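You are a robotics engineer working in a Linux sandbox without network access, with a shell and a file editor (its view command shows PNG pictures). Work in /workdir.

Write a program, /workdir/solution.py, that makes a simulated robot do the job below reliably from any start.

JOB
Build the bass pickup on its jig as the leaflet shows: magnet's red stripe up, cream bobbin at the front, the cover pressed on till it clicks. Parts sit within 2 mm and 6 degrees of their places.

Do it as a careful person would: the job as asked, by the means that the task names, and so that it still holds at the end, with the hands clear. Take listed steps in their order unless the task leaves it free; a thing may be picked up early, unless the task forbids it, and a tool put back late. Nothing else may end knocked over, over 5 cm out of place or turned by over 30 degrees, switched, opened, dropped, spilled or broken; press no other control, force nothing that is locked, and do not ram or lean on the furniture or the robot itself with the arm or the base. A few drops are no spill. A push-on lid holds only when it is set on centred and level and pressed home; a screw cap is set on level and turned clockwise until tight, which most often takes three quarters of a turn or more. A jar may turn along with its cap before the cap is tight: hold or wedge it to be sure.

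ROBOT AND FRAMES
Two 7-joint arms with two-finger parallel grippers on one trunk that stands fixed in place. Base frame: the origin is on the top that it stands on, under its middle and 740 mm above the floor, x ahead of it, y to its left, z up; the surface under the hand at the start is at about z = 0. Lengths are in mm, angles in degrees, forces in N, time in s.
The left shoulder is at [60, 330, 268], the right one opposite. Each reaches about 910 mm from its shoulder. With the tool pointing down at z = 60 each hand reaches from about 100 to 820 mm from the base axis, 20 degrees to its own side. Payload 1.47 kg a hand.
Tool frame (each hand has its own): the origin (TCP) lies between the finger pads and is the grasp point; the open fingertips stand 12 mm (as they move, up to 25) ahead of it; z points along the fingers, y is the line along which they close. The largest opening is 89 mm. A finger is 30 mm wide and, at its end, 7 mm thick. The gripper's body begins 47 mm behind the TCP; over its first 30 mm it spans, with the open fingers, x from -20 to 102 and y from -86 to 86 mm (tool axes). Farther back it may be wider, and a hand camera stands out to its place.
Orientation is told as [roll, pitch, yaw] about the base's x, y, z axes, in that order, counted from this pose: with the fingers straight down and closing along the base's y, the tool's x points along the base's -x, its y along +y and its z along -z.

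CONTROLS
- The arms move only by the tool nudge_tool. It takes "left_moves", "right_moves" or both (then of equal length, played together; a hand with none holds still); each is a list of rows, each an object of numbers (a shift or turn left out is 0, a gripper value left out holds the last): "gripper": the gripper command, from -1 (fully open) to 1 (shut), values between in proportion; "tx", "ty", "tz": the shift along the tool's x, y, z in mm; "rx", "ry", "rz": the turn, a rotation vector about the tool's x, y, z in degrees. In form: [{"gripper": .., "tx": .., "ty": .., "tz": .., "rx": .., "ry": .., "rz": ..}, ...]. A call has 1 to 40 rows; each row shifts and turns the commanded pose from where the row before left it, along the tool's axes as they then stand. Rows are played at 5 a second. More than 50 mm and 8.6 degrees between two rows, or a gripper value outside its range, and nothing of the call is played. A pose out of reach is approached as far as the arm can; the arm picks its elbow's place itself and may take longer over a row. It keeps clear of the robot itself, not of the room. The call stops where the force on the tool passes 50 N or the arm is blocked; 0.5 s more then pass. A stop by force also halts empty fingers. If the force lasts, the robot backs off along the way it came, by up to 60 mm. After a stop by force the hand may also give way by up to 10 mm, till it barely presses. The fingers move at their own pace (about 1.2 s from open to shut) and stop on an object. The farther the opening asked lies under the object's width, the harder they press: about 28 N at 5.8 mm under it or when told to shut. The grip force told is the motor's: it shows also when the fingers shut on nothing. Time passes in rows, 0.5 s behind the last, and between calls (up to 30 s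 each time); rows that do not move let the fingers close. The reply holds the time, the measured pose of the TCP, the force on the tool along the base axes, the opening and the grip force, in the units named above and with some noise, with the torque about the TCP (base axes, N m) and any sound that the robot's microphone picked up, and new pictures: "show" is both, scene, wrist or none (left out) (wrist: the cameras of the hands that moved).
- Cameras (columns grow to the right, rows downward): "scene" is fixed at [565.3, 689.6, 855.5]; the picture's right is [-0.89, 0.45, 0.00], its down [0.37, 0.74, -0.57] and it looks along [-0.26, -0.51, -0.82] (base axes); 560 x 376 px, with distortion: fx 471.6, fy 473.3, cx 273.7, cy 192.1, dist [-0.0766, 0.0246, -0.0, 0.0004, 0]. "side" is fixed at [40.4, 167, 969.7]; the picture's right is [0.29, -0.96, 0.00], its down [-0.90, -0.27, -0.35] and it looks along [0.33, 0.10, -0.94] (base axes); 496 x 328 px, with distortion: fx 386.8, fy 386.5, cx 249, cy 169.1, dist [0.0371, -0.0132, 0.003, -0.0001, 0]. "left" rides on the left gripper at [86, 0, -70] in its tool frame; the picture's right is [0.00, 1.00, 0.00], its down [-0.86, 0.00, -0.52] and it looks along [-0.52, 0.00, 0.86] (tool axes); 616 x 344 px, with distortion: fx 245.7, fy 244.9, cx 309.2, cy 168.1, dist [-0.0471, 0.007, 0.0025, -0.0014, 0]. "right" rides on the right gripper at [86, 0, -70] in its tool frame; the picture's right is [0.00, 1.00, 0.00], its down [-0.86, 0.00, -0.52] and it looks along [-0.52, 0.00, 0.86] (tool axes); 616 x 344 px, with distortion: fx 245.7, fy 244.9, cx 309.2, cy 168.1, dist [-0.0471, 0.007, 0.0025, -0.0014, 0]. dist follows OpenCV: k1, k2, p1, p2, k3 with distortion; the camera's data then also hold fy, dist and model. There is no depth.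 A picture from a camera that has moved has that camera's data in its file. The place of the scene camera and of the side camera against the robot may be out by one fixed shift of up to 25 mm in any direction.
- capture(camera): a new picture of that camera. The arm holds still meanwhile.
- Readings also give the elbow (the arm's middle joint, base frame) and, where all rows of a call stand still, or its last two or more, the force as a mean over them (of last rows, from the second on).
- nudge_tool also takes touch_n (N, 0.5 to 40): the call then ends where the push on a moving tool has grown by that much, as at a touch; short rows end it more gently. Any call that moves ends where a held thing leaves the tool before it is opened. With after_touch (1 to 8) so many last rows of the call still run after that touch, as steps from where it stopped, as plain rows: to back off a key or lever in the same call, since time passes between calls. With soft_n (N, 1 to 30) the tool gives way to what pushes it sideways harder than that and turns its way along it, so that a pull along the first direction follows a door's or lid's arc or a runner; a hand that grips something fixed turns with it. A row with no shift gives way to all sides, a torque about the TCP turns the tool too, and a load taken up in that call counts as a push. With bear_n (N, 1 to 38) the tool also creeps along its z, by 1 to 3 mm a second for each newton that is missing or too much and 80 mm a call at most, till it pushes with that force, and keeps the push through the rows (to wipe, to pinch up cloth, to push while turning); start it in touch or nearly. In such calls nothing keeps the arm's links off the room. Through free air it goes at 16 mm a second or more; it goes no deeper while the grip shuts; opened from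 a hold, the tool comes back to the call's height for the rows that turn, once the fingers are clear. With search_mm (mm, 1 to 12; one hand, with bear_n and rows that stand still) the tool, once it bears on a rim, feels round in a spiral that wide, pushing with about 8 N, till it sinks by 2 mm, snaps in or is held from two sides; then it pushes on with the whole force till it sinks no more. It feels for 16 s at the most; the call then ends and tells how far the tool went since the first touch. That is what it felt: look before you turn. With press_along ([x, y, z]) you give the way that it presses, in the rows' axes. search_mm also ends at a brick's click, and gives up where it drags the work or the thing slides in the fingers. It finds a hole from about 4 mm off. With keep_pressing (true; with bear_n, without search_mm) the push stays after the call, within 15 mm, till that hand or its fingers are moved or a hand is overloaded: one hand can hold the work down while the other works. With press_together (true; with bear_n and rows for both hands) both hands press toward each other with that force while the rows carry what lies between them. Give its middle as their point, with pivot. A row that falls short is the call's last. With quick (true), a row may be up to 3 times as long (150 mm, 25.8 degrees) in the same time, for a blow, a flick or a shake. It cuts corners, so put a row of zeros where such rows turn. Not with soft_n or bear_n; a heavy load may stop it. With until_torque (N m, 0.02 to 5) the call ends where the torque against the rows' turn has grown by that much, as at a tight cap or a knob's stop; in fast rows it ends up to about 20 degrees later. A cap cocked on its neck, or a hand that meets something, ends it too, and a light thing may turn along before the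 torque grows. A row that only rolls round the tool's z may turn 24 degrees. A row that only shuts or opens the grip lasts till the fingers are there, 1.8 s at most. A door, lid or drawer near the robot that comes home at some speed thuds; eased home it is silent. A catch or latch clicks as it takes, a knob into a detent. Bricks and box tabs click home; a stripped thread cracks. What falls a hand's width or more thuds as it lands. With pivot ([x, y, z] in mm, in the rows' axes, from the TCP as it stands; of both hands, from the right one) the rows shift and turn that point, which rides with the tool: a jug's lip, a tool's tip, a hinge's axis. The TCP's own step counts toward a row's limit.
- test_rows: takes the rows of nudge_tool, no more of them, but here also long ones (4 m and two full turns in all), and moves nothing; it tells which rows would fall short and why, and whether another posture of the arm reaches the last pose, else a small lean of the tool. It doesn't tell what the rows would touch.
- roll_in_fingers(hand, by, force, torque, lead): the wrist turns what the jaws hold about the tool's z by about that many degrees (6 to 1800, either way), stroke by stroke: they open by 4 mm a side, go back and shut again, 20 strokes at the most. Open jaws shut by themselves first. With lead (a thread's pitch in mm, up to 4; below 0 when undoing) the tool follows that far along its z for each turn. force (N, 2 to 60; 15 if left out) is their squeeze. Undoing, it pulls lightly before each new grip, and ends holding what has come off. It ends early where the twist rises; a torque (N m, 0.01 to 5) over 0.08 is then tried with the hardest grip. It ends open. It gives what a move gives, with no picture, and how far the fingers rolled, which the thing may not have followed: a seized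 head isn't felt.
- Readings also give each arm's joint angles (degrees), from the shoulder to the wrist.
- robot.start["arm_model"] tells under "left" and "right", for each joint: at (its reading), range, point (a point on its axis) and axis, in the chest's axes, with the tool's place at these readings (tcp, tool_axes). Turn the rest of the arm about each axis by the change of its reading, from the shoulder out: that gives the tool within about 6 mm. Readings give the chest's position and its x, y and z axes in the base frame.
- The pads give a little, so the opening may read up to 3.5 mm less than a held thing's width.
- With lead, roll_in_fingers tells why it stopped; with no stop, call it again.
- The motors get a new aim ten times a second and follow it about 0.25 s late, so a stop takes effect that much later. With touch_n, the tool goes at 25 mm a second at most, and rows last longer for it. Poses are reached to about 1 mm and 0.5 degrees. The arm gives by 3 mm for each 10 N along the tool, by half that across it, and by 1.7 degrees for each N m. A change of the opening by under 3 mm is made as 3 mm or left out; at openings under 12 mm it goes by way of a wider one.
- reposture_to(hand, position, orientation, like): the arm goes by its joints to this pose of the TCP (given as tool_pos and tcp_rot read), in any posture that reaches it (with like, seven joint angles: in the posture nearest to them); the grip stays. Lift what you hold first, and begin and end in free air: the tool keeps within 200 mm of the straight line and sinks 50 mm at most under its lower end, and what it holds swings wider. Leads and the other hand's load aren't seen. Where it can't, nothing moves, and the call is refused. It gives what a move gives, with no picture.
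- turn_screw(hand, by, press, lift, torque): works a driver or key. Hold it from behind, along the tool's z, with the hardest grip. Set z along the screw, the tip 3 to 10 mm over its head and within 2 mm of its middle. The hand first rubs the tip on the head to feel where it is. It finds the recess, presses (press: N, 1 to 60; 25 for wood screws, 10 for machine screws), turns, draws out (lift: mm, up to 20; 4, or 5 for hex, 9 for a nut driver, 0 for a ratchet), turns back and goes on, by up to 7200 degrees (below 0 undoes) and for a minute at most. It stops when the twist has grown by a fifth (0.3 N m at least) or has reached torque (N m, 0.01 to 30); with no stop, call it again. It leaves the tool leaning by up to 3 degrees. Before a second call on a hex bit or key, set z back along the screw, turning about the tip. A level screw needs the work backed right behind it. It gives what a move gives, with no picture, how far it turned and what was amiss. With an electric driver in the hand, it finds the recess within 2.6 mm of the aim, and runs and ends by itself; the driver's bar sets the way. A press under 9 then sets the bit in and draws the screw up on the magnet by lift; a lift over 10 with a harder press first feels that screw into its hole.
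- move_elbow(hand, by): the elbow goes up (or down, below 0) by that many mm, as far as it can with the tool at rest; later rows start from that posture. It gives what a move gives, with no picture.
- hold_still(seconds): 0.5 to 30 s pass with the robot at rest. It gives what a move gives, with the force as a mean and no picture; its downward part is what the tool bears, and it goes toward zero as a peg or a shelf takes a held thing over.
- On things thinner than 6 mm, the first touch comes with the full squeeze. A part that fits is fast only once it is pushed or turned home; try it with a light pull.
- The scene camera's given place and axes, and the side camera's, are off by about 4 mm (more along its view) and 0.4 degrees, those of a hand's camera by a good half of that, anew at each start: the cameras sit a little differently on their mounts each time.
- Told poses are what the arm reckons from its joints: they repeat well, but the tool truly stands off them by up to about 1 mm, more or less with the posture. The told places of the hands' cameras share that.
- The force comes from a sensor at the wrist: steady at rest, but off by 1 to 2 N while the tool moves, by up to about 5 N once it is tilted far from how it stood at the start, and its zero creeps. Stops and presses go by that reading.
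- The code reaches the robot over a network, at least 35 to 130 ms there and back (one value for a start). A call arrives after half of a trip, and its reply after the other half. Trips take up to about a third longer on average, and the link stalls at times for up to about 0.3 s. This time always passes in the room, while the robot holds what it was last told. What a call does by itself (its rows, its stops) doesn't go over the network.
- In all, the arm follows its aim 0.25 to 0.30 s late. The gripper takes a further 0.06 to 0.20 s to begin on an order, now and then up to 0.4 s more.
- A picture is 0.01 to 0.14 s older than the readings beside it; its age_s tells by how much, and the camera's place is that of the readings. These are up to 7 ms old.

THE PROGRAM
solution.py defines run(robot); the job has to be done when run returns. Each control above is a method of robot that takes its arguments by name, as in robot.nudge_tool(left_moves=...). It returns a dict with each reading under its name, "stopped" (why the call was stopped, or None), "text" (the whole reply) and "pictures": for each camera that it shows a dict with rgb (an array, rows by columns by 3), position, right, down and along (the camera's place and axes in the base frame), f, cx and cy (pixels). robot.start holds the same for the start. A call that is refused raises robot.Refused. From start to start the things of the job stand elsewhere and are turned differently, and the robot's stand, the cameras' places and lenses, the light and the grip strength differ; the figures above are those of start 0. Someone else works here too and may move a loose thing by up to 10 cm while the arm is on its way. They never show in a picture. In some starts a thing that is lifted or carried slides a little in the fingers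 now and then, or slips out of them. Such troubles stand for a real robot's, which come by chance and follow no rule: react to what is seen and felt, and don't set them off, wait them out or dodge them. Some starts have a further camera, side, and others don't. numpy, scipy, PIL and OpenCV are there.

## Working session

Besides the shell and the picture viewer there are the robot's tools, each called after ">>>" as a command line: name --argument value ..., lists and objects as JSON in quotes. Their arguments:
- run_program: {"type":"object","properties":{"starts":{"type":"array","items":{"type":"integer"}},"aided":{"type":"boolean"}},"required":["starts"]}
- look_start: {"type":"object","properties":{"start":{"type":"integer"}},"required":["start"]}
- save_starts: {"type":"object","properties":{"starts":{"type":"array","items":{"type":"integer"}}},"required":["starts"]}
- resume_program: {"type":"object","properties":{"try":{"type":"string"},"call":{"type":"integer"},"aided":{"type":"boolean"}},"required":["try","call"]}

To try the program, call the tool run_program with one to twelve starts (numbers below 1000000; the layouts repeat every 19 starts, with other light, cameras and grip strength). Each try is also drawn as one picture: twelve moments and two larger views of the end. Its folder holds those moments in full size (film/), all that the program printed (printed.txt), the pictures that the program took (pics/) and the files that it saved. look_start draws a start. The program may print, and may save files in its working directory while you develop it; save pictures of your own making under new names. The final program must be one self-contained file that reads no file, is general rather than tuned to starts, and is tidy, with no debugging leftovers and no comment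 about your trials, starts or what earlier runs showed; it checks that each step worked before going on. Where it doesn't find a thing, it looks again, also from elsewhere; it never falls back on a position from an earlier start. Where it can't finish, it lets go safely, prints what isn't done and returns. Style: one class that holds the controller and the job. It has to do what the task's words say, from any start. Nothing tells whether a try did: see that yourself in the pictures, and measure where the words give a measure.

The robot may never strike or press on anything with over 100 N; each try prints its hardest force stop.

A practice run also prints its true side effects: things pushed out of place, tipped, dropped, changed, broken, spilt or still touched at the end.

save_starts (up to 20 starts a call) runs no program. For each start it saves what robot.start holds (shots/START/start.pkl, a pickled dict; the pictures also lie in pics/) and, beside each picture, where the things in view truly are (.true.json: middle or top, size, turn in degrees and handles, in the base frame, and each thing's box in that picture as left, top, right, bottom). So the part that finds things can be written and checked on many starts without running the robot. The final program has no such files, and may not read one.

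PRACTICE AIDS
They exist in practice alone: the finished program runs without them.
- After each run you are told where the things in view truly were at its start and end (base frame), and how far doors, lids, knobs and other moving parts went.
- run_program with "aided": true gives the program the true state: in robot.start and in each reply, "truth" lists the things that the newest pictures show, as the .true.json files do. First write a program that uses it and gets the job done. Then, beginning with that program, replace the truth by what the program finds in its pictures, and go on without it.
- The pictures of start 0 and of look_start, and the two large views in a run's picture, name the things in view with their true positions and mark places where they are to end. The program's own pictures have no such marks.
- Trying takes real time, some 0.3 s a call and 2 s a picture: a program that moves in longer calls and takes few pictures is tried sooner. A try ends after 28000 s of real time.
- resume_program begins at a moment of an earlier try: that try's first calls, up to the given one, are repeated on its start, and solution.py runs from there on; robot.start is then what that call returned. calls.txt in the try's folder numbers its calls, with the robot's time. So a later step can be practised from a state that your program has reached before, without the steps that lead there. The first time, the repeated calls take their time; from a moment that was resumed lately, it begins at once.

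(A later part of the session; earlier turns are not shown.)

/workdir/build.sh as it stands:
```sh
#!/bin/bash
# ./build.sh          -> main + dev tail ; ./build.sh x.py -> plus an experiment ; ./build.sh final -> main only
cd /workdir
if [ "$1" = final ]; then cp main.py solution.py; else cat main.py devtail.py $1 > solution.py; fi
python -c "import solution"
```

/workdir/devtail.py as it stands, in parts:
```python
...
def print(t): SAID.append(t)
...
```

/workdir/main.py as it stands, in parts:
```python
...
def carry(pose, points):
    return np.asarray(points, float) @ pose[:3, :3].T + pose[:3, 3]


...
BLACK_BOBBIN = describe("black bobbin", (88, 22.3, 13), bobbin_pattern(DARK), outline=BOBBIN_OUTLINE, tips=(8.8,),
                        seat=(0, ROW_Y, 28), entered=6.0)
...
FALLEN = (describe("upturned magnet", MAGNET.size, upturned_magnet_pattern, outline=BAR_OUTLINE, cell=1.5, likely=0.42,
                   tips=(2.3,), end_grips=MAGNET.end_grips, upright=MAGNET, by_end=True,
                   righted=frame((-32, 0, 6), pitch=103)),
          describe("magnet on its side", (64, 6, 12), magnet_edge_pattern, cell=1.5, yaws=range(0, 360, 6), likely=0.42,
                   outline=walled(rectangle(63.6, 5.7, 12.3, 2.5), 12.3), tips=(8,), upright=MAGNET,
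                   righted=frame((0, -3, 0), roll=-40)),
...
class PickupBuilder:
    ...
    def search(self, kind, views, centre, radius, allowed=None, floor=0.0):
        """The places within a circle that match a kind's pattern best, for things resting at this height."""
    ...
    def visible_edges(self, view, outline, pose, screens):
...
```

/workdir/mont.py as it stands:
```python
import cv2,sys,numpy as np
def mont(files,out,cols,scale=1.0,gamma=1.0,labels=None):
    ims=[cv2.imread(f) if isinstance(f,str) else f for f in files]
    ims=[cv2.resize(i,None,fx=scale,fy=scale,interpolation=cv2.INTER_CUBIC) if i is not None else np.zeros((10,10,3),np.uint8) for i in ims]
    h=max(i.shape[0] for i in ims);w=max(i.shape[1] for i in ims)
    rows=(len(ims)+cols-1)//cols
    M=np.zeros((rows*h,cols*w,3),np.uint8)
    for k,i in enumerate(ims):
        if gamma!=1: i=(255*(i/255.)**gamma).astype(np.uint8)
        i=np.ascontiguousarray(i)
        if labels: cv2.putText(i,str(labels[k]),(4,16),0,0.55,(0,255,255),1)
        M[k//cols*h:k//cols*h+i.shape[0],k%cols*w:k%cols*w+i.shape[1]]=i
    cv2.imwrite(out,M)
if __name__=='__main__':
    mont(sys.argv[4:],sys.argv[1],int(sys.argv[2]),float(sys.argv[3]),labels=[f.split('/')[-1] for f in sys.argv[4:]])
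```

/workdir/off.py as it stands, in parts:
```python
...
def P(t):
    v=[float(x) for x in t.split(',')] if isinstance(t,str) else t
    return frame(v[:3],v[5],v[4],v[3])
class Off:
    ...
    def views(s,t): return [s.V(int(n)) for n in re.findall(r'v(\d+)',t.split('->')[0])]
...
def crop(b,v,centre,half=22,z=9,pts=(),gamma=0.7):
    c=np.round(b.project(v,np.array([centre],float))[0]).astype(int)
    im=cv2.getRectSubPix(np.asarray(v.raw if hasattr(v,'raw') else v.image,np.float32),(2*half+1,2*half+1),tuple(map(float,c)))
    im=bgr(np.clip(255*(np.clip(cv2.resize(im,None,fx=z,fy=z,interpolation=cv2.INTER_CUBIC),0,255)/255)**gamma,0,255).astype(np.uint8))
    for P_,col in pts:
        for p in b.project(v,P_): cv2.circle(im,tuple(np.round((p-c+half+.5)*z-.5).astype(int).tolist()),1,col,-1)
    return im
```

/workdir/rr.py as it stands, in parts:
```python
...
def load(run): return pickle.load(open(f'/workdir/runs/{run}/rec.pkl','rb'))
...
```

```bash
cd /workdir && cat devtail.py chaos2.py off.py ed.py sm.py
```

```text
# ---- development only ----
import pickle, time, traceback, sys, os
def fm(T): return np.round(np.r_[T[:3,3],Rotation.from_matrix(T[:3,:3]).as_euler('xyz',degrees=True)],1).tolist()
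class Rec:
    def __init__(s,r,log=None):
        s.r=r; s.start=r.start; s.Refused=r.Refused; s.log=[('start',None,r.start)]
    def __getattr__(s,k):
        f=getattr(s.r,k)
        def g(**a):
            try: out=f(**a)
            except s.Refused as e: s.log.append((k,a,str(e))); raise
            s.log.append((k,a,out)); return dict(out)
        return g
def short(x):
    if isinstance(x,np.ndarray): return str(fm(x if x[2,2]>-.2 else x@DOWN) if x.shape==(4,4) else np.round(x,1).tolist() if x.size<8 else x.shape).replace(' ','')
    if isinstance(x,SimpleNamespace):
        d=vars(x)
        if 'pattern' in d: return x.name
        if 'told' in d: return 'v%s'%d.get('n','')
        return '<'+' '.join(short(d[k]) if k in('kind','pose') else k[0]+'=%.2f'%d[k] for k in ('kind','pose','score','quality','cost') if k in d)+'>'
    if isinstance(x,(list,tuple)): return '['+' '.join(short(y) for y in x[:6])+('..%d'%len(x) if len(x)>6 else '')+']'
    if isinstance(x,(float,np.floating)): return '%.2f'%x
    return 'fn' if callable(x) else str(x)
def instrument(b,out):
    depth=[0]; b.t0=time.time()
    def w(t): out.write('%s%s\n'%(' '*depth[0],t)); out.flush()
    b.w=w
    def stamp(): return '#%d t%.0f r%.0f'%(len(b.robot.log)-1,b.readings['clock'],time.time()-b.t0)
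    def wrap(name,enter=True,res=False,args=slice(None)):
        f=getattr(b,name)
        def g(*a,**k):
            if enter: w('%s(%s) %s'%(name,' '.join(short(x) for x in a[args]),stamp()))
            depth[0]+=1
            try: r=f(*a,**k)
            except RuntimeError as e:
                if not getattr(e,'seen',0): e.seen=1; w('!! %s %s'%(e,stamp()))
                raise
            finally: depth[0]-=1
            if res: w('%s%s -> %s'%(name,'' if enter else '(%s)'%' '.join(short(x) for x in a[args]),short(r)))
            return r
        setattr(b,name,g)
    for n in 'find_jig calibrate park survey fit_part fit_pole measure measure_pole measure_lying_pole take put_down let_go turn_over clear_jig insert press_home recover'.split(): wrap(n)
    wrap('is_seated',True,True); wrap('find_stray_pole',True,True); wrap('locate',False,True,slice(0,1)); wrap('is_filled',True,True,slice(0,1))
    wrap('fit',False,True,slice(2,3)); wrap('align',False,True,slice(0,0)); wrap('choose',False,True,slice(0,0)); wrap('lettering',False,True,slice(0,0))
    f0=b.search
    def search(kind,views,centre,radius,*a,**k):
        r=f0(kind,views,centre,radius,*a,**k)
        if radius<60 or kind in (JIG,LEAFLET): w('search(%s) -> %s'%(short(views),short(r[:2])))
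        return r
    b.search=search
    f1=b.note_things
    def note(*a):
        f1(*a); w('things '+short(a[0])+' '+'; '.join('%s %.0f,%.0f %.2f'%(t.kind.name,*t.pose[:2,3],t.score) for t in sorted(b.things,key=lambda t:-t.score)[:17]))
    b.note_things=note
    f2=b.view_of
    def view_of(*a):
        v=f2(*a); v.n=len(b.robot.log)-1
        return v
    b.view_of=view_of
    f3=b.play
    def play(rows,opening=None,show='none',**k):
        n=len(b.robot.log)
        try: return f3(rows,opening,show,**k)
        finally:
            r=b.robot.log[-1][2]; h=b.hand
            if isinstance(r,dict) and (k or r['stopped'] or 'heard' in r['text'] or len(rows)==1 or abs(r[h+'_ft_force'][2])>4):
                w('play#%d %s %s F%s op%.1f gf%.0f %s %s'%(n,list(k),short(b.tool()),short(np.array(r[h+'_ft_force'])),b.opening(),r[h+'_grip_force'],(r['stopped'] or '').partition(': ')[2][:44],r['text'].partition('heard:')[2].split('\n')[0]))
    b.play=play
    f4=b.check_hold
    def hold(v):
        old=b.held.pose; f4(v); w('hold change %s'%short(to_step(inv(old)@b.held.pose))) if old is not b.held.pose else 0
    b.check_hold=hold
    f6=b.raise_elbow
    def el():
        n=len(b.robot.log); e0=b.readings[b.hand+'_elbow']; f6()
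        if len(b.robot.log)>n: w('elbow#%d %s %s -> %s J%s %s'%(n,b.hand,e0,b.readings[b.hand+'_elbow'],np.round(b.readings[b.hand+'_joint angles']).astype(int).tolist(),b.readings['stopped']))
    b.raise_elbow=el
    f7=b.untwist_arm
    def ut():
        n=len(b.robot.log); j=b.readings[b.hand+'_joint angles']; f7()
        if len(b.robot.log)>n: w('untwist#%d %s -> %s'%(n,j,b.readings[b.hand+'_joint angles']))
    b.untwist_arm=ut
    f5=b.within_reach
    def wr(pose,ap):
        r=f5(pose,ap)
        if not r: w('unreachable %s %s'%(short(pose),str(b.robot.log[-1][2].get('text','') if isinstance(b.robot.log[-1][2],dict) else b.robot.log[-1][2])[:130].replace('\n',' ')))
        return r
    b.within_reach=wr
import builtins
SAID=[]
def print(t): SAID.append(t)
def run(robot):
    rec=Rec(robot); b=PickupBuilder(rec); instrument(b,open('trace.txt','w'))
    try: JOB(b)
    except Exception: b.w(traceback.format_exc()); print('CRASH',traceback.format_exc()[-300:])
    finally:
        b.w('\n'.join(SAID)); builtins.print(len(SAID)-1,'setbacks;',SAID[-1][-150:] if SAID else '')
        pickle.dump(rec.log,open('rec.pkl','wb'))
def JOB(b): b.run()

def truth_line(b,word,skip=lambda t:False):
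    r=b.robot.capture(camera='scene'); r2=b.robot.capture(camera=b.hand)
    seen={tuple(t['centre']):t for rr in (r,r2) for t in (rr.get('truth') or []) if word in t['name'] and 'rest' not in t['name']}
    return '; '.join('%s tilt %s z%s'%(short(carry(inv(b.jig),t['centre']).round()),t.get('tilt'),t.get('foot_top_z')) for t in seen.values() if not skip(t))
def JOB(b):
    rng=np.random.default_rng(int(abs(b.readings['left_tool_pos'][0]*1000+b.readings['right_tool_pos'][1]*10+np.asarray(b.robot.start['pictures']['left']['rgb']).sum()))%2**31)
    MODE=globals().get('FORCE') or ('parts' if rng.random()<0.5 else 'poles'); b.w('MODE '+MODE)
    armed=[False]; first=[True]
    ins=b.insert; fol=b.follow; per=b.persist; tov=b.turn_over
    WORD={'baseplate':'baseplate','magnet':'bar magnet','cover':'cover','pole':'pole piece'}
    def insert(seat):
        kind=b.held.kind; f=first[0]; first[0]=False
        if f and MODE=='parts' and kind is not PLATE:
            spot=b.free_spots()[0]; az=bearing(spot-SHOULDER[b.hand])
            if kind is COVER or (kind is MAGNET and rng.random()<0.4):
                b.put_down(); t=b.things[-1]; b.measure(t,b.plan_grasp(t)); lie=[k for k in FALLEN if k.upright is kind and k.by_end][0]
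                t.kind=lie; tov(t)
            else:
                b.go(frame((*spot,120),az-180)@DOWN,120)
                pose=frame((*spot,75),az-180,roll=58*rng.choice([-1,1]))@DOWN
                b.move(raised(pose,45)); b.move(pose,15); b.held=None; b.grip(FULL_OPENING); b.rise(80); b.look_again_at=spot
                b.go(frame((*spot,150),az-180)@DOWN,150)
            b.target=None
            b.w('DROP %s: %s'%(kind.name,truth_line(b,WORD.get(kind.name,kind.name))))
            raise RuntimeError('the part slipped out of the fingers (made to)')
        if kind is COVER and MODE=='parts': raise SystemExit
        armed[0]=f and kind is POLE and rng.random()<0.55
        return ins(seat)
    def turn_over(t):
        k=t.kind; tov(t)
        if k.upright is not POLE: b.w('TURNED %s: %s'%(k.name,truth_line(b,WORD.get(k.upright.name,k.upright.name))))
    def follow(poses,opening=None,show='none',**k):
        if time.time()-b.t0>5500: raise SystemExit
        if not (armed[0] and b.held): return fol(poses,opening,show,**k)
        near=[i for i,p in enumerate(poses) if norm(p[:2,3]-b.jig[:2,3])<55]
        if not near: return fol(poses,opening,show,**k)
        armed[0]=False
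        i=int(rng.choice(near)); rows,aim=b.rows_for(poses[:i+1]); rows+=[{'gripper':float(np.clip(1-2*(b.held.width+14)/FULL_OPENING,-1,1))}]
        b.held=None
        b.play(rows+[{}]*4); b.settle(); b.look_again_at=b.tool()[:2,3]
        b.w('DROP pole at %s: %s'%(short(carry(inv(b.jig),b.tool()[:3,3])),truth_line(b,'pole piece',lambda t:t['centre'][2] in (13,35) and t.get('tilt',0)<3)))
        raise RuntimeError('the part slipped out of the fingers (made to)')
    fsp=b.find_stray_pole
    def stray():
        r=fsp(); b.w('STRAY %s filled %s seem %s truth: %s'%(r and (r.kind.name,short(inv(b.jig)@r.pose),round(r.score,2)),sorted(b.filled),sorted(b.seem_filled),truth_line(b,'pole piece',lambda t:t['centre'][2] in (13,35) and t.get('tilt',0)<3))); return r
    def persist(step,subject):
        first[0]=True
        if MODE=='parts' and isinstance(subject,int): return
        per(step,subject)
    b.insert=insert; b.follow=follow; b.persist=persist; b.turn_over=turn_over; b.find_stray_pole=stray
    try: b.run()
    except SystemExit: b.w('EXIT'); print('ended early')
import re,numpy as np,importlib
from types import SimpleNamespace
from rr import *
import main as M
from main import *
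from scipy.spatial.transform import Rotation
def fm(T): return np.round(np.r_[T[:3,3],Rotation.from_matrix(T[:3,:3]).as_euler('xyz',degrees=True)],1).tolist()
def P(t):
    v=[float(x) for x in t.split(',')] if isinstance(t,str) else t
    return frame(v[:3],v[5],v[4],v[3])
class Off:
    def __init__(s,run):
        s.L=load(run); s.T=open(f'/workdir/runs/{run}/trace.txt').read().split('\n')
        b=s.b=PickupBuilder(SimpleNamespace(start=s.L[0][2]))
        b.leaflet=P(re.search(r'<leaflet \[(.*?)\]','\n'.join(s.T)).group(1))
        i=next(i for i,t in enumerate(s.T) if 'calibrate()' in t); t=next(t for t in s.T[i:] if 'fit([' in t)
        vs=s.views(t); b.hand=vs[0].camera; b.jig=P(re.search(r'\[\[(.*?)\]',t).group(1))
        pose,q=b.fit(np.r_[JIG_BASE,JIG_BLOCK],b.jig,vs,LYING_FLAT+(3,3,3,.3,.3,.3),b.screens(),(10,7,5,4,3,2,1.5,1.5))
        b.jig=frame((*pose[:2,3],0),yaw_of(pose))
    def V(s,n):
        r=s.L[n][2]; s.b.readings.update(r); h=[h for h in r['pictures'] if h in SHOULDER][0]
        return s.b.view_of(h,r['pictures'][h])
    def views(s,t): return [s.V(int(n)) for n in re.findall(r'v(\d+)',t.split('->')[0])]
import cv2
from mont import mont
def crop(b,v,centre,half=22,z=9,pts=(),gamma=0.7):
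    c=np.round(b.project(v,np.array([centre],float))[0]).astype(int)
    im=cv2.getRectSubPix(np.asarray(v.raw if hasattr(v,'raw') else v.image,np.float32),(2*half+1,2*half+1),tuple(map(float,c)))
    im=bgr(np.clip(255*(np.clip(cv2.resize(im,None,fx=z,fy=z,interpolation=cv2.INTER_CUBIC),0,255)/255)**gamma,0,255).astype(np.uint8))
    for P_,col in pts:
        for p in b.project(v,P_): cv2.circle(im,tuple(np.round((p-c+half+.5)*z-.5).astype(int).tolist()),1,col,-1)
    return im
class Ed:
    def __init__(s,f='/workdir/main.py'): s.f=f; s.s=open(f).read()
    def rep(s,a,b,n=1):
        assert s.s.count(a)>=1,a
        assert n==0 or s.s.count(a)==n,(s.s.count(a),a)
        s.s=s.s.replace(a,b)
    def cut(s,a,b,new):
        assert s.s.count(a)==1,(s.s.count(a),a)
        i=s.s.index(a); j=s.s.index(b,i+1); s.s=s.s[:i]+new+s.s[j:]
    def save(s): open(s.f,'w').write(s.s)
"""summary of runs: python sm.py 017"""
import sys,glob,re
for d in sorted(glob.glob(f'/workdir/runs/{sys.argv[1]}_start*'),key=lambda d:int(d.split('start')[1])):
    try: T=open(d+'/trace.txt').read().split('\n')
    except OSError: continue
    t='\n'.join(T)
    print('==',d.split('/')[-1],'searches',t.count("'search_mm'"),'elbow',t.count('elbow#'),'surveys',t.count('survey('),'parks',t.count('park()'),'holdchg',re.findall(r'hold change (\S+)',t)[:4],'blocked',t.count('blocked'),re.findall(r'#\d+ t\d+ r\d+',t)[-1])
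    c=0
    for i,l in enumerate(T):
        if '!!' in l or 'Traceback' in l:
            c+=1
            if c<=int(sys.argv[2] if len(sys.argv)>2 else 5): print('   L%d'%(i+1),l.strip()[3:110])
```

```bash
cd /workdir && ./build.sh final && cp main.py main_021.py && python sm.py 021 9 && tail -40 runs/021_start41/trace.txt | cut -c1-260
```

```text
== 021_start38 searches 2 elbow 14 surveys 2 parks 1 holdchg [] blocked 0 #327 t768 r2121
   L173 the part slipped out of the fingers (made to) #132 t313 r951
   L189 the pole is not between the fingers #146 t342 r1022
   L202 the pole is not between the fingers #158 t370 r1093
   L215 the pole is not between the fingers #171 t398 r1160
   L228 the pole is not between the fingers #183 t428 r1236
   L240 the fingers met something beside the pole #194 t456 r1307
   L252 the fingers met something beside the pole #205 t483 r1371
   L303 the part slipped out of the fingers (made to) #252 t589 r1685
   L310 the left hand did not get where it was sent #258 t602 r1716
== 021_start39 searches 1 elbow 4 surveys 4 parks 1 holdchg [] blocked 0 #319 t770 r1972
   L121 the part slipped out of the fingers #89 t232 r666
   L186 the part slipped out of the fingers (made to) #133 t348 r997
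   L233 the part slipped out of the fingers (made to) #175 t439 r1240
   L298 the part slipped out of the fingers (made to) #233 t558 r1546
   L312 the lying pole is not between the fingers #245 t586 r1616
   L326 the lying pole is not between the fingers #258 t617 r1683
   L339 the lying pole is not between the fingers #270 t648 r1749
   L353 the lying pole is not between the fingers #283 t680 r1808
   L366 the lying pole is not between the fingers #295 t711 r1859
== 021_start41 searches 0 elbow 16 surveys 19 parks 4 holdchg [] blocked 0 #505 t1085 r2881
   L64 the part slipped out of the fingers (made to) #58 t146 r410
   L217 the part slipped out of the fingers (made to) #173 t395 r1108
   L318 the part slipped out of the fingers (made to) #252 t566 r1599
   L361 the black bobbin could not be measured #268 t618 r1726
   L402 the black bobbin could not be measured #283 t672 r1840
   L444 the black bobbin could not be measured #298 t726 r1938
   L488 neither hand reaches the black bobbin #346 t830 r2196
   L551 neither hand reaches the black bobbin #468 t997 r2642
   L587 the black bobbin could not be measured #485 t1041 r2759
== 021_start42 searches 0 elbow 7 surveys 8 parks 1 holdchg [] blocked 0 #328 t866 r2381
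   L64 the part slipped out of the fingers (made to) #60 t148 r403
   L108 the fingers met something beside the upturned magnet #78 t215 r567
   L258 the part slipped out of the fingers (made to) #164 t456 r1233
   L321 the part slipped out of the fingers (made to) #208 t570 r1555
   L365 the black bobbin could not be measured #225 t623 r1676
   L496 the part slipped out of the fingers (made to) #322 t844 r2324
== 021_start44 searches 1 elbow 16 surveys 4 parks 1 holdchg [] blocked 0 #303 t598 r1667
   L70 the part slipped out of the fingers (made to) #75 t154 r414
   L151 the part slipped out of the fingers (made to) #134 t285 r766
   L219 the part slipped out of the fingers (made to) #205 t418 r1189
   L314 the part slipped out of the fingers (made to) #291 t575 r1613
== 021_start45 searches 2 elbow 5 surveys 1 parks 1 holdchg [] blocked 0 #217 t515 r1457
   L170 the part slipped out of the fingers (made to) #131 t316 r1006
   L184 the pole is not between the fingers #143 t342 r1065
   L197 the pole is not between the fingers #155 t370 r1140
   L211 the pole is not between the fingers #168 t401 r1208
   L224 the pole is not between the fingers #180 t429 r1268
   L238 the pole is not between the fingers #193 t458 r1330
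   L251 the pole is not between the fingers #205 t486 r1392
   L264 the pole is not between the fingers #217 t515 r1457
== 021_start46 searches 0 elbow 4 surveys 5 parks 1 holdchg [] blocked 0 #265 t660 r1832
   L64 the part slipped out of the fingers (made to) #59 t136 r377
   L215 the part slipped out of the fingers (made to) #148 t370 r1042
   L287 the part slipped out of the fingers (made to) #197 t489 r1387
   L377 the part slipped out of the fingers (made to) #259 t638 r1797
== 021_start47 searches 0 elbow 8 surveys 3 parks 1 holdchg [] blocked 0 #272 t633 r1674
   L37 the part slipped out of the fingers #29 t85 r248
   L184 the part slipped out of the fingers (made to) #135 t321 r928
   L198 the pole is not between the fingers #147 t348 r995
   L244 the part slipped out of the fingers (made to) #187 t434 r1232
   L258 the lying pole is not between the fingers #199 t459 r1286
   L271 the lying pole is not between the fingers #211 t491 r1352
   L284 the pole is not between the fingers #223 t517 r1409
   L297 the lying pole is not between the fingers #235 t547 r1473
   L310 the pole is not between the fingers #247 t573 r1530
== 021_start51 searches 1 elbow 6 surveys 4 parks 1 holdchg [] blocked 0 #252 t570 r1615
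   L64 the part slipped out of the fingers (made to) #59 t140 r384
   L145 the part slipped out of the fingers (made to) #114 t275 r777
   L211 the part slipped out of the fingers (made to) #172 t399 r1147
   L302 the part slipped out of the fingers (made to) #240 t549 r1562
== 021_start53 searches 1 elbow 2 surveys 3 parks 1 holdchg [] blocked 0 #242 t590 r1709
   L102 the part slipped out of the fingers (made to) #84 t195 r560
   L174 the part slipped out of the fingers (made to) #127 t302 r873
   L237 the part slipped out of the fingers (made to) #174 t415 r1229
   L327 the part slipped out of the fingers (made to) #236 t568 r1659
== 021_start55 searches 1 elbow 6 surveys 6 parks 1 holdchg [] blocked 0 #328 t811 r2229
   L65 the part slipped out of the fingers (made to) #61 t143 r401
   L143 the fingers met something beside the upturned magnet #97 t253 r667
   L295 the part slipped out of the fingers (made to) #188 t514 r1400
   L360 the part slipped out of the fingers (made to) #238 t627 r1725
   L453 the part slipped out of the fingers (made to) #316 t789 r2165
== 021_start56 searches 1 elbow 2 surveys 2 parks 1 holdchg ['[-0.0,-0.7,-2.1,-3.3,-0.1,-0.1]'] blocked 0 #283 t667 r1882
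   L167 the part slipped out of the fingers (made to) #132 t317 r976
   L226 the part slipped out of the fingers (made to) #188 t439 r1308
   L251 the fingers met something beside the pole #215 t501 r1459
   L264 the fingers met something beside the pole #227 t532 r1538
   L276 the fingers met something beside the pole #238 t558 r1618
   L288 the fingers met something beside the pole #249 t586 r1692
   L300 the fingers met something beside the pole #260 t613 r1765
   L312 the fingers met something beside the pole #271 t640 r1832
   L325 the pole is not between the fingers #283 t667 r1882
  locate(bobbin on its side) -> <s=0.00 q=0.00>
  !! the black bobbin could not be measured #485 t1041 r2759
recover() #485 t1041 r2759
fit_part(black bobbin True) #486 t1042 r2762
 is_seated(black bobbin) #486 t1042 r2762
  choose() -> <[361.9,190.0,112.1,0.0,0.0,20.1] c=1.12>
  choose() -> <[361.9,190.0,112.1,0.0,0.0,110.1] c=0.04>
  choose() -> <[361.9,190.0,112.1,0.0,0.0,-159.9] c=0.04>
  choose() -> <[361.9,190.0,112.1,0.0,0.0,-69.9] c=1.12>
  search([v487 v488 v489 v490]) -> [<black bobbin [357.9,186.0,28.0,0.0,0.0,50.0] s=0.12>]
 is_seated -> False
 survey([2.0,-57.2]) #490 t1057 r2800
  choose() -> <[223.4,-13.0,162.1,0.0,0.0,-109.5] c=1.12>
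  elbow#492 left [-6.8, 239.1, 544.1] -> [8.9, 282.2, 557.0] J[-14, -20, 40, 154, 19, 44, 120] None
  choose() -> <[223.4,-13.0,162.1,0.0,0.0,160.5] c=0.04>
  choose() -> <[223.4,-13.0,162.1,0.0,0.0,70.5] c=0.04>
  choose() -> <[223.4,-13.0,162.1,0.0,0.0,-19.5] c=1.12>
  things [v493 v495 v497 v499] pole 190,-21 0.95; pole 226,26 0.93; pole 104,60 0.93; lying pole 244,72 0.90; pole 215,311 0.89; pole 49,199 0.79; bobbin on its side 542,270 0.79; pole 414,169 0.74; pole 216,309 0.69; lying pole 34,225 0.57; lying pole 285,128
  unreachable [71.4,26.7,33.5,0.0,0.0,60.0] left hand would fall short: row 5 (row 5: the arm would meet the robot's body; short by 30.0 mm and 0.0 degrees; no clear posture 
  unreachable [71.4,26.7,33.5,0.0,0.0,-120.0] left hand would fall short: row 8 (row 8: the arm would meet the robot's body; short by 30.0 mm and 0.0 degrees; no clear posture 
 choose() -> None
 park() #501 t1072 r2853
  unreachable [71.4,26.7,33.5,0.0,0.0,60.0] right hand would fall short: row 7 (row 7: the arm would meet the robot's body; short by 28.0 mm and 0.0 degrees; no clear posture
  unreachable [71.4,26.7,33.5,0.0,0.0,-120.0] right hand would fall short: row 6 (row 6: the arm would meet the robot's body; short by 28.0 mm and 0.0 degrees; no clear posture
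 choose() -> None
 !! neither hand reaches the black bobbin #505 t1085 r2881
recover() #505 t1085 r2881
 play#506 [] [288.5,-325.5,297.3,0.2,0.0,-179.3] F[-0.2,0.1,0.5] op88.7 gf0  
play#507 [] [287.6,-325.2,382.7,0.2,-0.1,-179.3] F[-0.6,-0.2,1.0] op88.7 gf0 the force on the tool passed its limit at 50 
Setback: the part slipped out of the fingers (made to)
Setback: the part slipped out of the fingers (made to)
Setback: the part slipped out of the fingers (made to)
Setback: the black bobbin could not be measured
Setback: the black bobbin could not be measured
Setback: the black bobbin could not be measured
Setback: neither hand reaches the black bobbin
Setback: neither hand reaches the black bobbin
Setback: the black bobbin could not be measured
Setback: neither hand reaches the black bobbin
Stopped: too many setbacks. Not fitted: black bobbin, cover; poles in: 0 of 8.
```

```bash
cd /workdir && grep -n "locate\|DROP\|TURNED\|!!" runs/021_start41/trace.txt | cut -c1-220 | tail -50; cat rr.py
```

```text
30:  locate(baseplate) -> <baseplate [508.2,172.8,8.8,4.1,-7.6,119.9] s=0.58 q=0.91>
57:  locate(magnet) -> <magnet [409.9,128.8,2.2,3.3,5.0,150.7] s=0.68 q=0.84>
63: DROP magnet: [321.0,150.0,3.0] tilt 180 z[0.0, 6.0]
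64: !! the part slipped out of the fingers (made to) #58 t146 r410
88:  locate(magnet) -> <s=0.00 q=0.00>
93:  locate(upturned magnet) -> <upturned magnet [233.4,-135.4,-1.5,3.8,0.4,128.9] s=0.77 q=0.83>
102:  locate(magnet on its side) -> <magnet on its side [233.7,-135.3,-0.3,0.0,-0.0,126.7] s=0.38 q=0.19>
112: TURNED upturned magnet: [223.0,95.0,3.0] tilt 180 z[0.0, 6.0]
120:  locate(magnet) -> <s=0.00 q=0.00>
125:  locate(upturned magnet) -> <upturned magnet [263.6,-27.2,-1.2,1.6,0.6,30.1] s=0.84 q=0.89>
134:  locate(magnet on its side) -> <magnet on its side [263.7,-27.2,-0.1,-0.0,-0.0,-149.7] s=0.42 q=0.29>
147: TURNED upturned magnet: [258.0,87.0,3.0] tilt 0 z[0.0, 6.0]
164:  locate(magnet) -> <magnet [233.4,-46.0,-0.6,-0.0,0.0,31.7] s=0.76 q=0.93>
173:  locate(upturned magnet) -> <upturned magnet [201.6,-35.7,-0.1,-0.0,-0.0,111.7] s=0.11 q=0.19>
182:  locate(magnet on its side) -> <magnet on its side [229.5,-44.9,-0.1,0.0,-0.0,-142.4] s=0.24 q=0.29>
210:  locate(cream bobbin) -> <cream bobbin [498.0,227.5,-0.6,3.9,-0.1,51.8] s=0.74 q=0.85>
216: DROP cream bobbin: [-227.0,131.0,11.0] tilt 90 z[0.0, 23.0]
217: !! the part slipped out of the fingers (made to) #173 t395 r1108
249:  locate(cream bobbin) -> <cream bobbin [606.4,265.6,0.1,-0.0,-0.0,170.2] s=0.14 q=0.44>
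254:  locate(bobbin on its side) -> <bobbin on its side [608.5,265.3,-0.3,-0.0,0.0,170.1] s=0.80 q=0.80>
264: TURNED bobbin on its side: [-323.0,36.0,7.0] tilt 0 z[0.0, 13.0]
281:  locate(cream bobbin) -> <cream bobbin [607.2,400.5,-0.3,0.0,0.0,0.1] s=0.82 q=0.84>
283:  locate(bobbin on its side) -> <s=0.00 q=0.00>
311:  locate(black bobbin) -> <black bobbin [491.6,293.8,-0.2,0.0,-0.0,50.1] s=0.86 q=0.87>
317: DROP black bobbin: [-188.0,89.0,11.0] tilt 90 z[0.0, 23.0]
318: !! the part slipped out of the fingers (made to) #252 t566 r1599
351:  locate(black bobbin) -> <black bobbin [547.3,268.5,-0.3,-0.0,0.0,161.5] s=0.18 q=0.32>
360:  locate(bobbin on its side) -> <bobbin on its side [552.5,266.9,-0.2,0.0,0.0,162.1] s=0.90 q=0.48>
361:  !! the black bobbin could not be measured #268 t618 r1726
392:  locate(black bobbin) -> <black bobbin [547.5,268.8,-0.3,-0.0,0.0,161.3] s=0.18 q=0.31>
401:  locate(bobbin on its side) -> <bobbin on its side [552.4,267.0,-0.3,-0.0,-0.0,162.3] s=0.90 q=0.49>
402:  !! the black bobbin could not be measured #283 t672 r1840
434:  locate(black bobbin) -> <black bobbin [548.9,263.9,6.2,14.7,-0.7,161.8] s=0.18 q=0.36>
443:  locate(bobbin on its side) -> <bobbin on its side [552.5,267.0,-0.2,0.0,-0.0,162.2] s=0.90 q=0.49>
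444:  !! the black bobbin could not be measured #298 t726 r1938
488: !! neither hand reaches the black bobbin #346 t830 r2196
551: !! neither hand reaches the black bobbin #468 t997 r2642
584:  locate(black bobbin) -> <black bobbin [28.5,-29.7,0.0,-0.0,-0.0,62.5] s=0.37 q=0.20>
586:  locate(bobbin on its side) -> <s=0.00 q=0.00>
587:  !! the black bobbin could not be measured #485 t1041 r2759
611: !! neither hand reaches the black bobbin #505 t1085 r2881
import pickle,sys,numpy as np
def load(run): return pickle.load(open(f'/workdir/runs/{run}/rec.pkl','rb'))
def show(L,a,b,rows=3,full=False):
    for n in range(a,b+1):
        m,k,r=L[n]
        k=dict(k); mv=[x for x in k if x.endswith('_moves')]
        h=mv[0][:-6] if mv else 'left'
        R=k.pop(mv[0]) if mv else []
        tot={c:round(sum(x.get(c,0) for x in R),1) for c in ('tx','ty','tz','rx','ry','rz')}
        print('#%d'%n,m,h,len(R),'rows',{c:v for c,v in tot.items() if v},k)
        if isinstance(r,dict) and h+'_tool_pos' in r:
            print('    ',r[h+'_tool_pos'],r[h+'_tcp_rot'],'F',r[h+'_ft_force'],'op',r[h+'_opening'],'t',r['clock'],r['stopped'])
            if full: print('    ',r['text'][:full].replace('\n',' | '))
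        else: print('    ',str(r if not isinstance(r,dict) else r['text'])[:300])
if __name__=='__main__':
    show(load(sys.argv[1]),int(sys.argv[2]),int(sys.argv[3]),full=int(sys.argv[4]) if len(sys.argv)>4 else 0)
def swivel(r,h):
    S=np.array([60,330 if h=='left' else -330,268.]); e=np.array(r[h+'_elbow'])-S
    from scipy.spatial.transform import Rotation
    R=Rotation.from_euler('xyz',r[h+'_tcp_rot'],degrees=True).as_matrix()
    w=np.array(r[h+'_tool_pos'])+R@[0,0,300.]-S; u=w/np.linalg.norm(w)
    up=np.array([0,0,1.])-u*u[2]; up/=np.linalg.norm(up); side=np.cross(up,u)
    return np.degrees(np.arctan2(e@side,e@up))
def pic(L,n):
    p=L[n][2]['pictures']; return np.asarray(list(p.values())[0]['rgb'])
def bgr(a): return np.ascontiguousarray(a[...,::-1])
```

```bash
cd /workdir && sed -n 340,362p runs/021_start41/trace.txt | cut -c1-200; cat > t2.py <<'E'
from off import *
o=Off('021_start41'); b=o.b
t=[l for l in o.T[340:361] if 'search(' in l][-1]; print(t)
vs=o.views(t); pose=P('552.5,266.9,-0.2,0.0,0.0,162.1')
k=[k for k in FALLEN if k.upright is BLACK_BOBBIN][0]
ims=[]
for v in vs:
    pts,pix,n=b.visible_edges(v,k.outline,pose,())
    ims.append(crop(b,v,carry(pose,(0,0,11)),half=75,z=4,pts=[(carry(pose,pts),(0,255,0))]))
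cv2.imwrite('view/a.png',np.vstack([np.hstack(ims[:2]),np.hstack(ims[2:4])]))
E
python t2.py
```

```text
  elbow#264 left [202.0, 430.9, 508.9] -> [190.0, 356.9, 534.1] J[-24, 17, 33, 121, -14, 45, -125] None
  choose() -> <[550.5,267.0,97.1,0.0,0.0,-142.3] c=0.04>
  choose() -> <[550.5,267.0,97.1,0.0,0.0,-52.3] c=1.12>
   search([v263 v265 v266 v267 v268]) -> [<black bobbin [546.5,269.0,0.0,0.0,0.0,160.0] s=0.18>]
   fit([v263 v265 v266 v267 v268]) -> [[547.3,268.5,-0.3,-0.0,0.0,161.5] 0.32]
   align() -> [552.3,270.5,6.7,-9.0,-2.4,161.5]
   fit([v263 v265 v266 v267 v268]) -> [[552.0,269.7,6.1,-8.2,-3.1,163.2] 0.30]
   align() -> [548.8,265.2,3.9,10.8,-2.7,163.0]
   fit([v263 v265 v266 v267 v268]) -> [[548.2,264.4,4.9,14.9,-1.7,162.4] 0.33]
   align() -> [550.8,268.3,4.3,-6.3,-6.5,161.1]
   fit([v263 v265 v266 v267 v268]) -> [[550.2,268.6,4.0,-5.6,-9.0,161.2] 0.31]
  locate(black bobbin) -> <black bobbin [547.3,268.5,-0.3,-0.0,0.0,161.5] s=0.18 q=0.32>
   search([v263 v265 v266 v267 v268]) -> [<bobbin on its side [552.5,267.0,0.0,0.0,0.0,162.0] s=0.90>]
   fit([v263 v265 v266 v267 v268]) -> [[552.5,266.9,-0.2,0.0,0.0,162.1] 0.48]
   align() -> [551.5,267.5,1.3,-0.8,-0.7,162.1]
   fit([v263 v265 v266 v267 v268]) -> [[551.4,267.1,-0.5,1.3,0.0,162.0] 0.47]
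   align() -> [549.0,267.9,1.1,0.6,-0.7,162.4]
   fit([v263 v265 v266 v267 v268]) -> [[549.1,267.9,-0.6,0.8,0.4,162.2] 0.49]
   align() -> [551.2,267.7,1.2,-1.5,-0.4,162.2]
   fit([v263 v265 v266 v267 v268]) -> [[551.1,267.2,-0.6,0.7,0.3,162.1] 0.47]
  locate(bobbin on its side) -> <bobbin on its side [552.5,266.9,-0.2,0.0,0.0,162.1] s=0.90 q=0.48>
  !! the black bobbin could not be measured #268 t618 r1726
recover() #268 t618 r1726
   search([v263 v265 v266 v267 v268]) -> [<bobbin on its side [552.5,267.0,0.0,0.0,0.0,162.0] s=0.90>]
```

View /workdir/view/a.png

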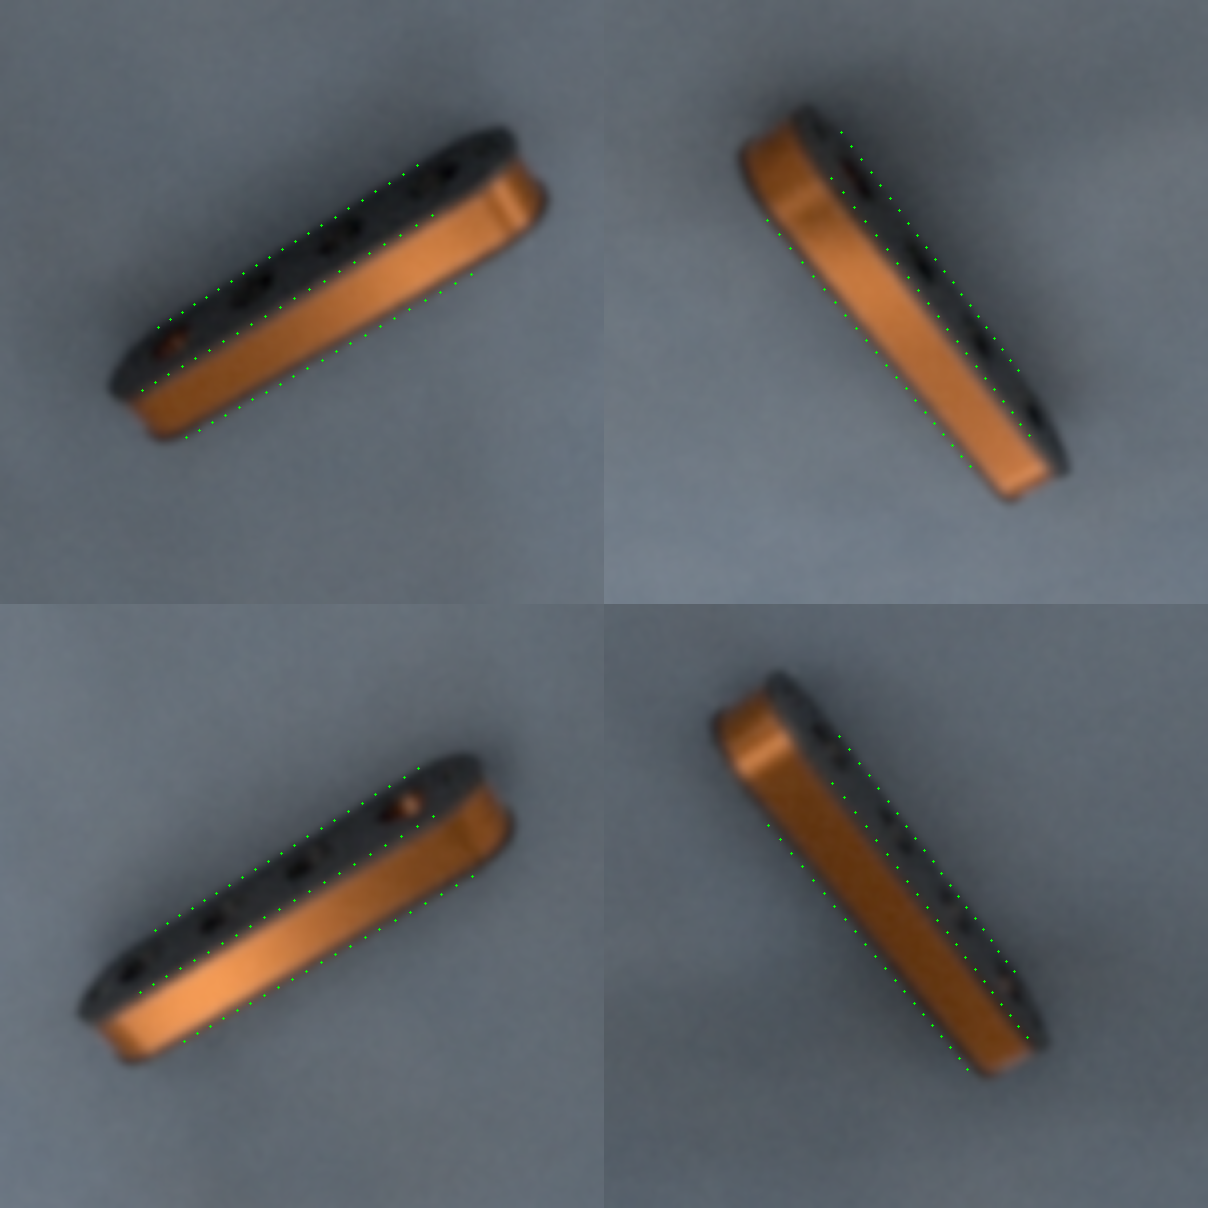

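```bash
cd /workdir && sed -n 296,345p runs/021_start38/trace.txt | cut -c1-220; python - <<'E'
from rr import *
L=load('021_start38')
for n in range(240,275):
    m,k,r=L[n]
    if isinstance(r,dict) and 'left_joint angles' in r: print(n,m,np.round(r['left_joint angles']).astype(int).tolist(),r['left_tool_pos'],r['left_tcp_rot'],len(k.get('left_moves',[])))
E
```

```text
  fit([v244]) -> [[513.9,252.4,-0.0,0.0,-0.0,0.0] 0.54]
 take(<pole [513.9,252.4,-0.0,0.0,-0.0,0.0] s=0.90> <[513.9,252.4,39.5,-0.0,0.0,-180.0] c=0.00>) #244 t578 r1658
  play#247 ['touch_n'] [513.8,252.7,40.1,-0.2,0.2,179.7] F[-0.2,0.2,0.7] op16.8 gf0  
  play#248 [] [513.8,252.7,40.1,-0.2,0.2,179.7] F[-0.1,0.4,0.5] op9.6 gf28  
 insert([338.1,198.5,21.6,0.0,0.0,-135.0]) #249 t585 r1673
  choose() -> <[338.1,198.3,73.7,-0.2,0.2,-135.0] c=0.16>
  DROP pole at [10.3,-11.3,97.8]: [35.0,-77.0,5.0] tilt 90 z[-1.0, 11.0]; [11.0,3.0,46.0] tilt 90 z[41.0, 51.0]; [-89.0,27.0,5.0] tilt 90 z[-1.0, 10.0]
  !! the part slipped out of the fingers (made to) #252 t589 r1685
recover() #252 t589 r1685
 play#253 [] [337.9,198.5,97.8,-0.2,0.3,-134.7] F[0.1,0.5,-0.3] op24.0 gf0  
fit_pole(2 True) #253 t590 r1687
 clear_jig() #253 t590 r1687
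  find_stray_pole() #253 t590 r1687
   elbow#257 left [265.9, 432.9, 457.0] -> [246.0, 413.9, 485.0] J[-39, 42, 86, 128, 131, -60, -174] None
   !! the left hand did not get where it was sent #258 t602 r1716
recover() #258 t602 r1716
 play#259 [] [360.8,188.2,112.4,0.0,-0.1,86.5] F[-0.1,-0.1,0.1] op88.8 gf0  
fit_pole(2 True) #259 t603 r1718
 clear_jig() #259 t603 r1718
  find_stray_pole() #259 t603 r1718
   elbow#260 left [324.1, 459.9, 313.9] -> [324.1, 459.9, 313.9] J[-36, 83, 103, 133, 104, -95, -175] None
   untwist#260 [-36.2, 83.3, 102.7, 133.2, 103.6, -94.7, -175.3] -> [23.8, -28.2, 0.4, 146.5, 0.4, 61.8, -0.2]
   search([v263 v264 v265 v266]) -> [<lying pole [341.8,184.3,36.5,0.0,0.0,147.0] s=0.57>]
  find_stray_pole -> <lying pole [341.8,184.3,36.5,0.0,0.0,147.0] s=0.57>
  STRAY ('lying pole', '[17.5,1.5,36.5,0.0,0.0,-78.0]', 0.57) filled [0, 1] seem [4, 5, 6, 7] truth: [35.0,-77.0,5.0] tilt 90 z[-1.0, 11.0]; [11.0,3.0,46.0] tilt 90 z[41.0, 51.0]; [-89.0,27.0,5.0] tilt 90 z[-1.0, 10.0]
  choose() -> <[341.8,184.3,64.5,0.0,0.0,147.0] c=16.01>
  take(<lying pole [341.8,184.3,36.5,0.0,0.0,147.0] s=0.57> <[341.8,184.3,64.5,0.0,0.0,147.0] c=16.01>) #268 t626 r1772
   play#271 ['touch_n'] [342.3,184.2,75.9,-0.1,-0.1,146.9] F[-0.6,0.1,0.7] op16.3 gf0 the force on the tool changed by as much as  
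   play#272 ['touch_n'] [342.4,184.5,75.9,-0.1,-0.1,146.9] F[-0.2,0.2,0.4] op16.3 gf0 the force on the tool changed by as much as  
   !! the fingers met something beside the lying pole #272 t635 r1795
recover() #272 t635 r1795
fit_pole(2 True) #273 t636 r1800
 clear_jig() #273 t636 r1800
  find_stray_pole() #273 t636 r1800
   search([v274 v275 v276 v277]) -> [<lying pole [341.8,184.3,36.5,0.0,0.0,156.0] s=0.61>]
  find_stray_pole -> <lying pole [341.8,184.3,36.5,0.0,0.0,156.0] s=0.61>
  STRAY ('lying pole', '[17.5,1.5,36.5,0.0,0.0,-69.0]', 0.61) filled [0, 1] seem [4, 5, 6, 7] truth: [35.0,-77.0,5.0] tilt 90 z[-1.0, 11.0]; [11.0,3.0,46.0] tilt 90 z[40.0, 51.0]; [-89.0,27.0,5.0] tilt 90 z[-1.0, 10.0]
  choose() -> <[341.8,184.3,64.5,0.0,0.0,156.0] c=16.01>
  take(<lying pole [341.8,184.3,36.5,0.0,0.0,156.0] s=0.61> <[341.8,184.3,64.5,0.0,0.0,156.0] c=16.01>) #279 t653 r1839
   play#282 ['touch_n'] [341.8,184.2,75.8,0.1,0.1,156.3] F[0.0,0.1,1.5] op16.3 gf0 the force on the tool changed by as much as  
   play#283 ['touch_n'] [342.3,184.0,75.8,0.1,0.2,156.4] F[-0.3,0.4,1.6] op16.3 gf0 the force on the tool changed by as much as  
   !! the fingers met something beside the lying pole #283 t662 r1859
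recover() #283 t662 r1859
fit_pole(2 True) #284 t663 r1862
 clear_jig() #284 t663 r1862
  find_stray_pole() #284 t663 r1862
   search([v285 v286 v287 v288]) -> [<lying pole [341.1,184.3,36.5,0.0,0.0,147.0] s=0.60>]
  find_stray_pole -> <lying pole [341.1,184.3,36.5,0.0,0.0,147.0] s=0.60>
  STRAY ('lying pole', '[18.0,1.0,36.5,0.0,0.0,-78.0]', 0.6) filled [0, 1] seem [4, 5, 6, 7] truth: [35.0,-77.0,5.0] tilt 90 z[-1.0, 11.0]; [11.0,3.0,46.0] tilt 90 z[40.0, 51.0]; [-89.0,27.0,5.0] tilt 90 z[-1.0, 10.0]
  choose() -> <[341.1,184.3,64.5,0.0,0.0,147.0] c=16.01>
240 nudge_tool [-44, 54, 89, 138, 115, -64, -137] [348.6, 215.3, 71.4] [-0.2, 0.0, 135.0] 10
241 nudge_tool [-44, 54, 89, 138, 115, -64, -138] [348.8, 215.2, 71.4] [-0.2, 0.0, 135.0] 3
242 nudge_tool [-47, 54, 96, 136, 121, -69, -140] [348.4, 215.2, 111.2] [-0.2, 0.0, 135.0] 4
243 move_elbow [-44, 24, 80, 131, 147, -49, -168] [348.5, 215.1, 111.1] [-0.2, 0.1, 135.0] 0
244 nudge_tool [-25, 48, 56, 95, 136, -62, -136] [510.8, 252.4, 84.7] [0.2, -0.1, 179.7] 10
245 nudge_tool [-24, 48, 55, 94, 136, -62, -136] [514.0, 252.2, 81.3] [0.2, -0.1, -179.8] 2
246 nudge_tool [-24, 49, 55, 94, 135, -61, -136] [514.1, 252.3, 72.5] [0.2, -0.1, -179.8] 3
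247 nudge_tool [-23, 51, 52, 96, 132, -58, -134] [513.8, 252.7, 40.1] [-0.2, 0.2, 179.7] 8
248 nudge_tool [-23, 51, 52, 96, 132, -58, -134] [513.8, 252.7, 40.1] [-0.2, 0.2, 179.7] 1
249 nudge_tool [-25, 48, 56, 94, 135, -62, -136] [514.1, 252.4, 85.0] [-0.2, 0.2, 179.7] 4
250 nudge_tool [-25, 15, 59, 130, 160, -44, -88] [337.9, 198.5, 97.8] [-0.2, 0.3, -134.7] 14
253 nudge_tool [-25, 15, 59, 130, 160, -44, -88] [337.9, 198.5, 97.8] [-0.2, 0.3, -134.7] 1
254 nudge_tool [-12, 16, 43, 123, 166, -47, -30] [362.7, 189.2, 112.7] [-0.2, 0.2, -69.9] 12
255 nudge_tool [-27, 22, 64, 124, 154, -49, -107] [362.3, 188.8, 112.9] [-0.5, 0.0, -159.8] 15
256 nudge_tool [-40, 50, 91, 129, 124, -67, -167] [361.8, 188.8, 112.8] [0.3, -0.2, 110.3] 15
257 move_elbow [-39, 42, 86, 128, 131, -60, -174] [361.8, 188.9, 112.5] [0.2, -0.2, 110.3] 0
258 nudge_tool [-36, 83, 103, 133, 104, -95, -175] [360.9, 188.1, 112.5] [0.0, 0.0, 86.5] 15
259 nudge_tool [-36, 83, 103, 133, 104, -95, -175] [360.8, 188.2, 112.4] [0.0, -0.1, 86.5] 1
260 move_elbow [-36, 83, 103, 133, 104, -95, -175] [360.9, 188.2, 112.4] [0.0, -0.1, 86.5] 0
261 nudge_tool [-46, 51, 106, 124, 131, -80, -125] [353.0, 197.4, 209.8] [-0.1, -0.1, 155.8] 10
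262 reposture_to [24, -28, 0, 146, 0, 62, 0] [353.3, 197.4, 209.8] [0.1, -0.1, 155.8] 0
263 nudge_tool [-1, -17, 27, 154, 11, 42, 127] [361.5, 189.4, 112.7] [0.1, 0.4, -69.7] 20
264 nudge_tool [12, -16, 14, 154, 5, 42, 42] [361.6, 189.3, 112.3] [-0.4, 0.4, -159.4] 15
265 nudge_tool [24, -16, 1, 154, 0, 41, -45] [361.5, 189.9, 111.9] [-0.2, -0.2, 110.3] 15
266 nudge_tool [36, -16, -11, 154, -5, 42, -130] [361.2, 188.9, 112.4] [0.4, -0.2, 20.3] 15
269 nudge_tool [19, -18, 9, 157, 4, 41, -9] [341.5, 184.3, 106.1] [-0.1, -0.1, 147.0] 17
270 nudge_tool [18, -14, 10, 159, 4, 35, -8] [341.3, 184.3, 82.1] [-0.1, -0.1, 146.9] 6
271 nudge_tool [18, -13, 10, 159, 4, 34, -8] [342.3, 184.2, 75.9] [-0.1, -0.1, 146.9] 5
272 nudge_tool [18, -13, 10, 159, 4, 34, -8] [342.4, 184.5, 75.9] [-0.1, -0.1, 146.9] 4
273 nudge_tool [19, -16, 9, 158, 4, 38, -9] [342.0, 184.7, 94.6] [-0.1, -0.1, 146.9] 2
274 nudge_tool [-4, -18, 30, 154, 13, 43, 125] [361.4, 189.4, 112.5] [-0.2, 0.1, -69.6] 22
```

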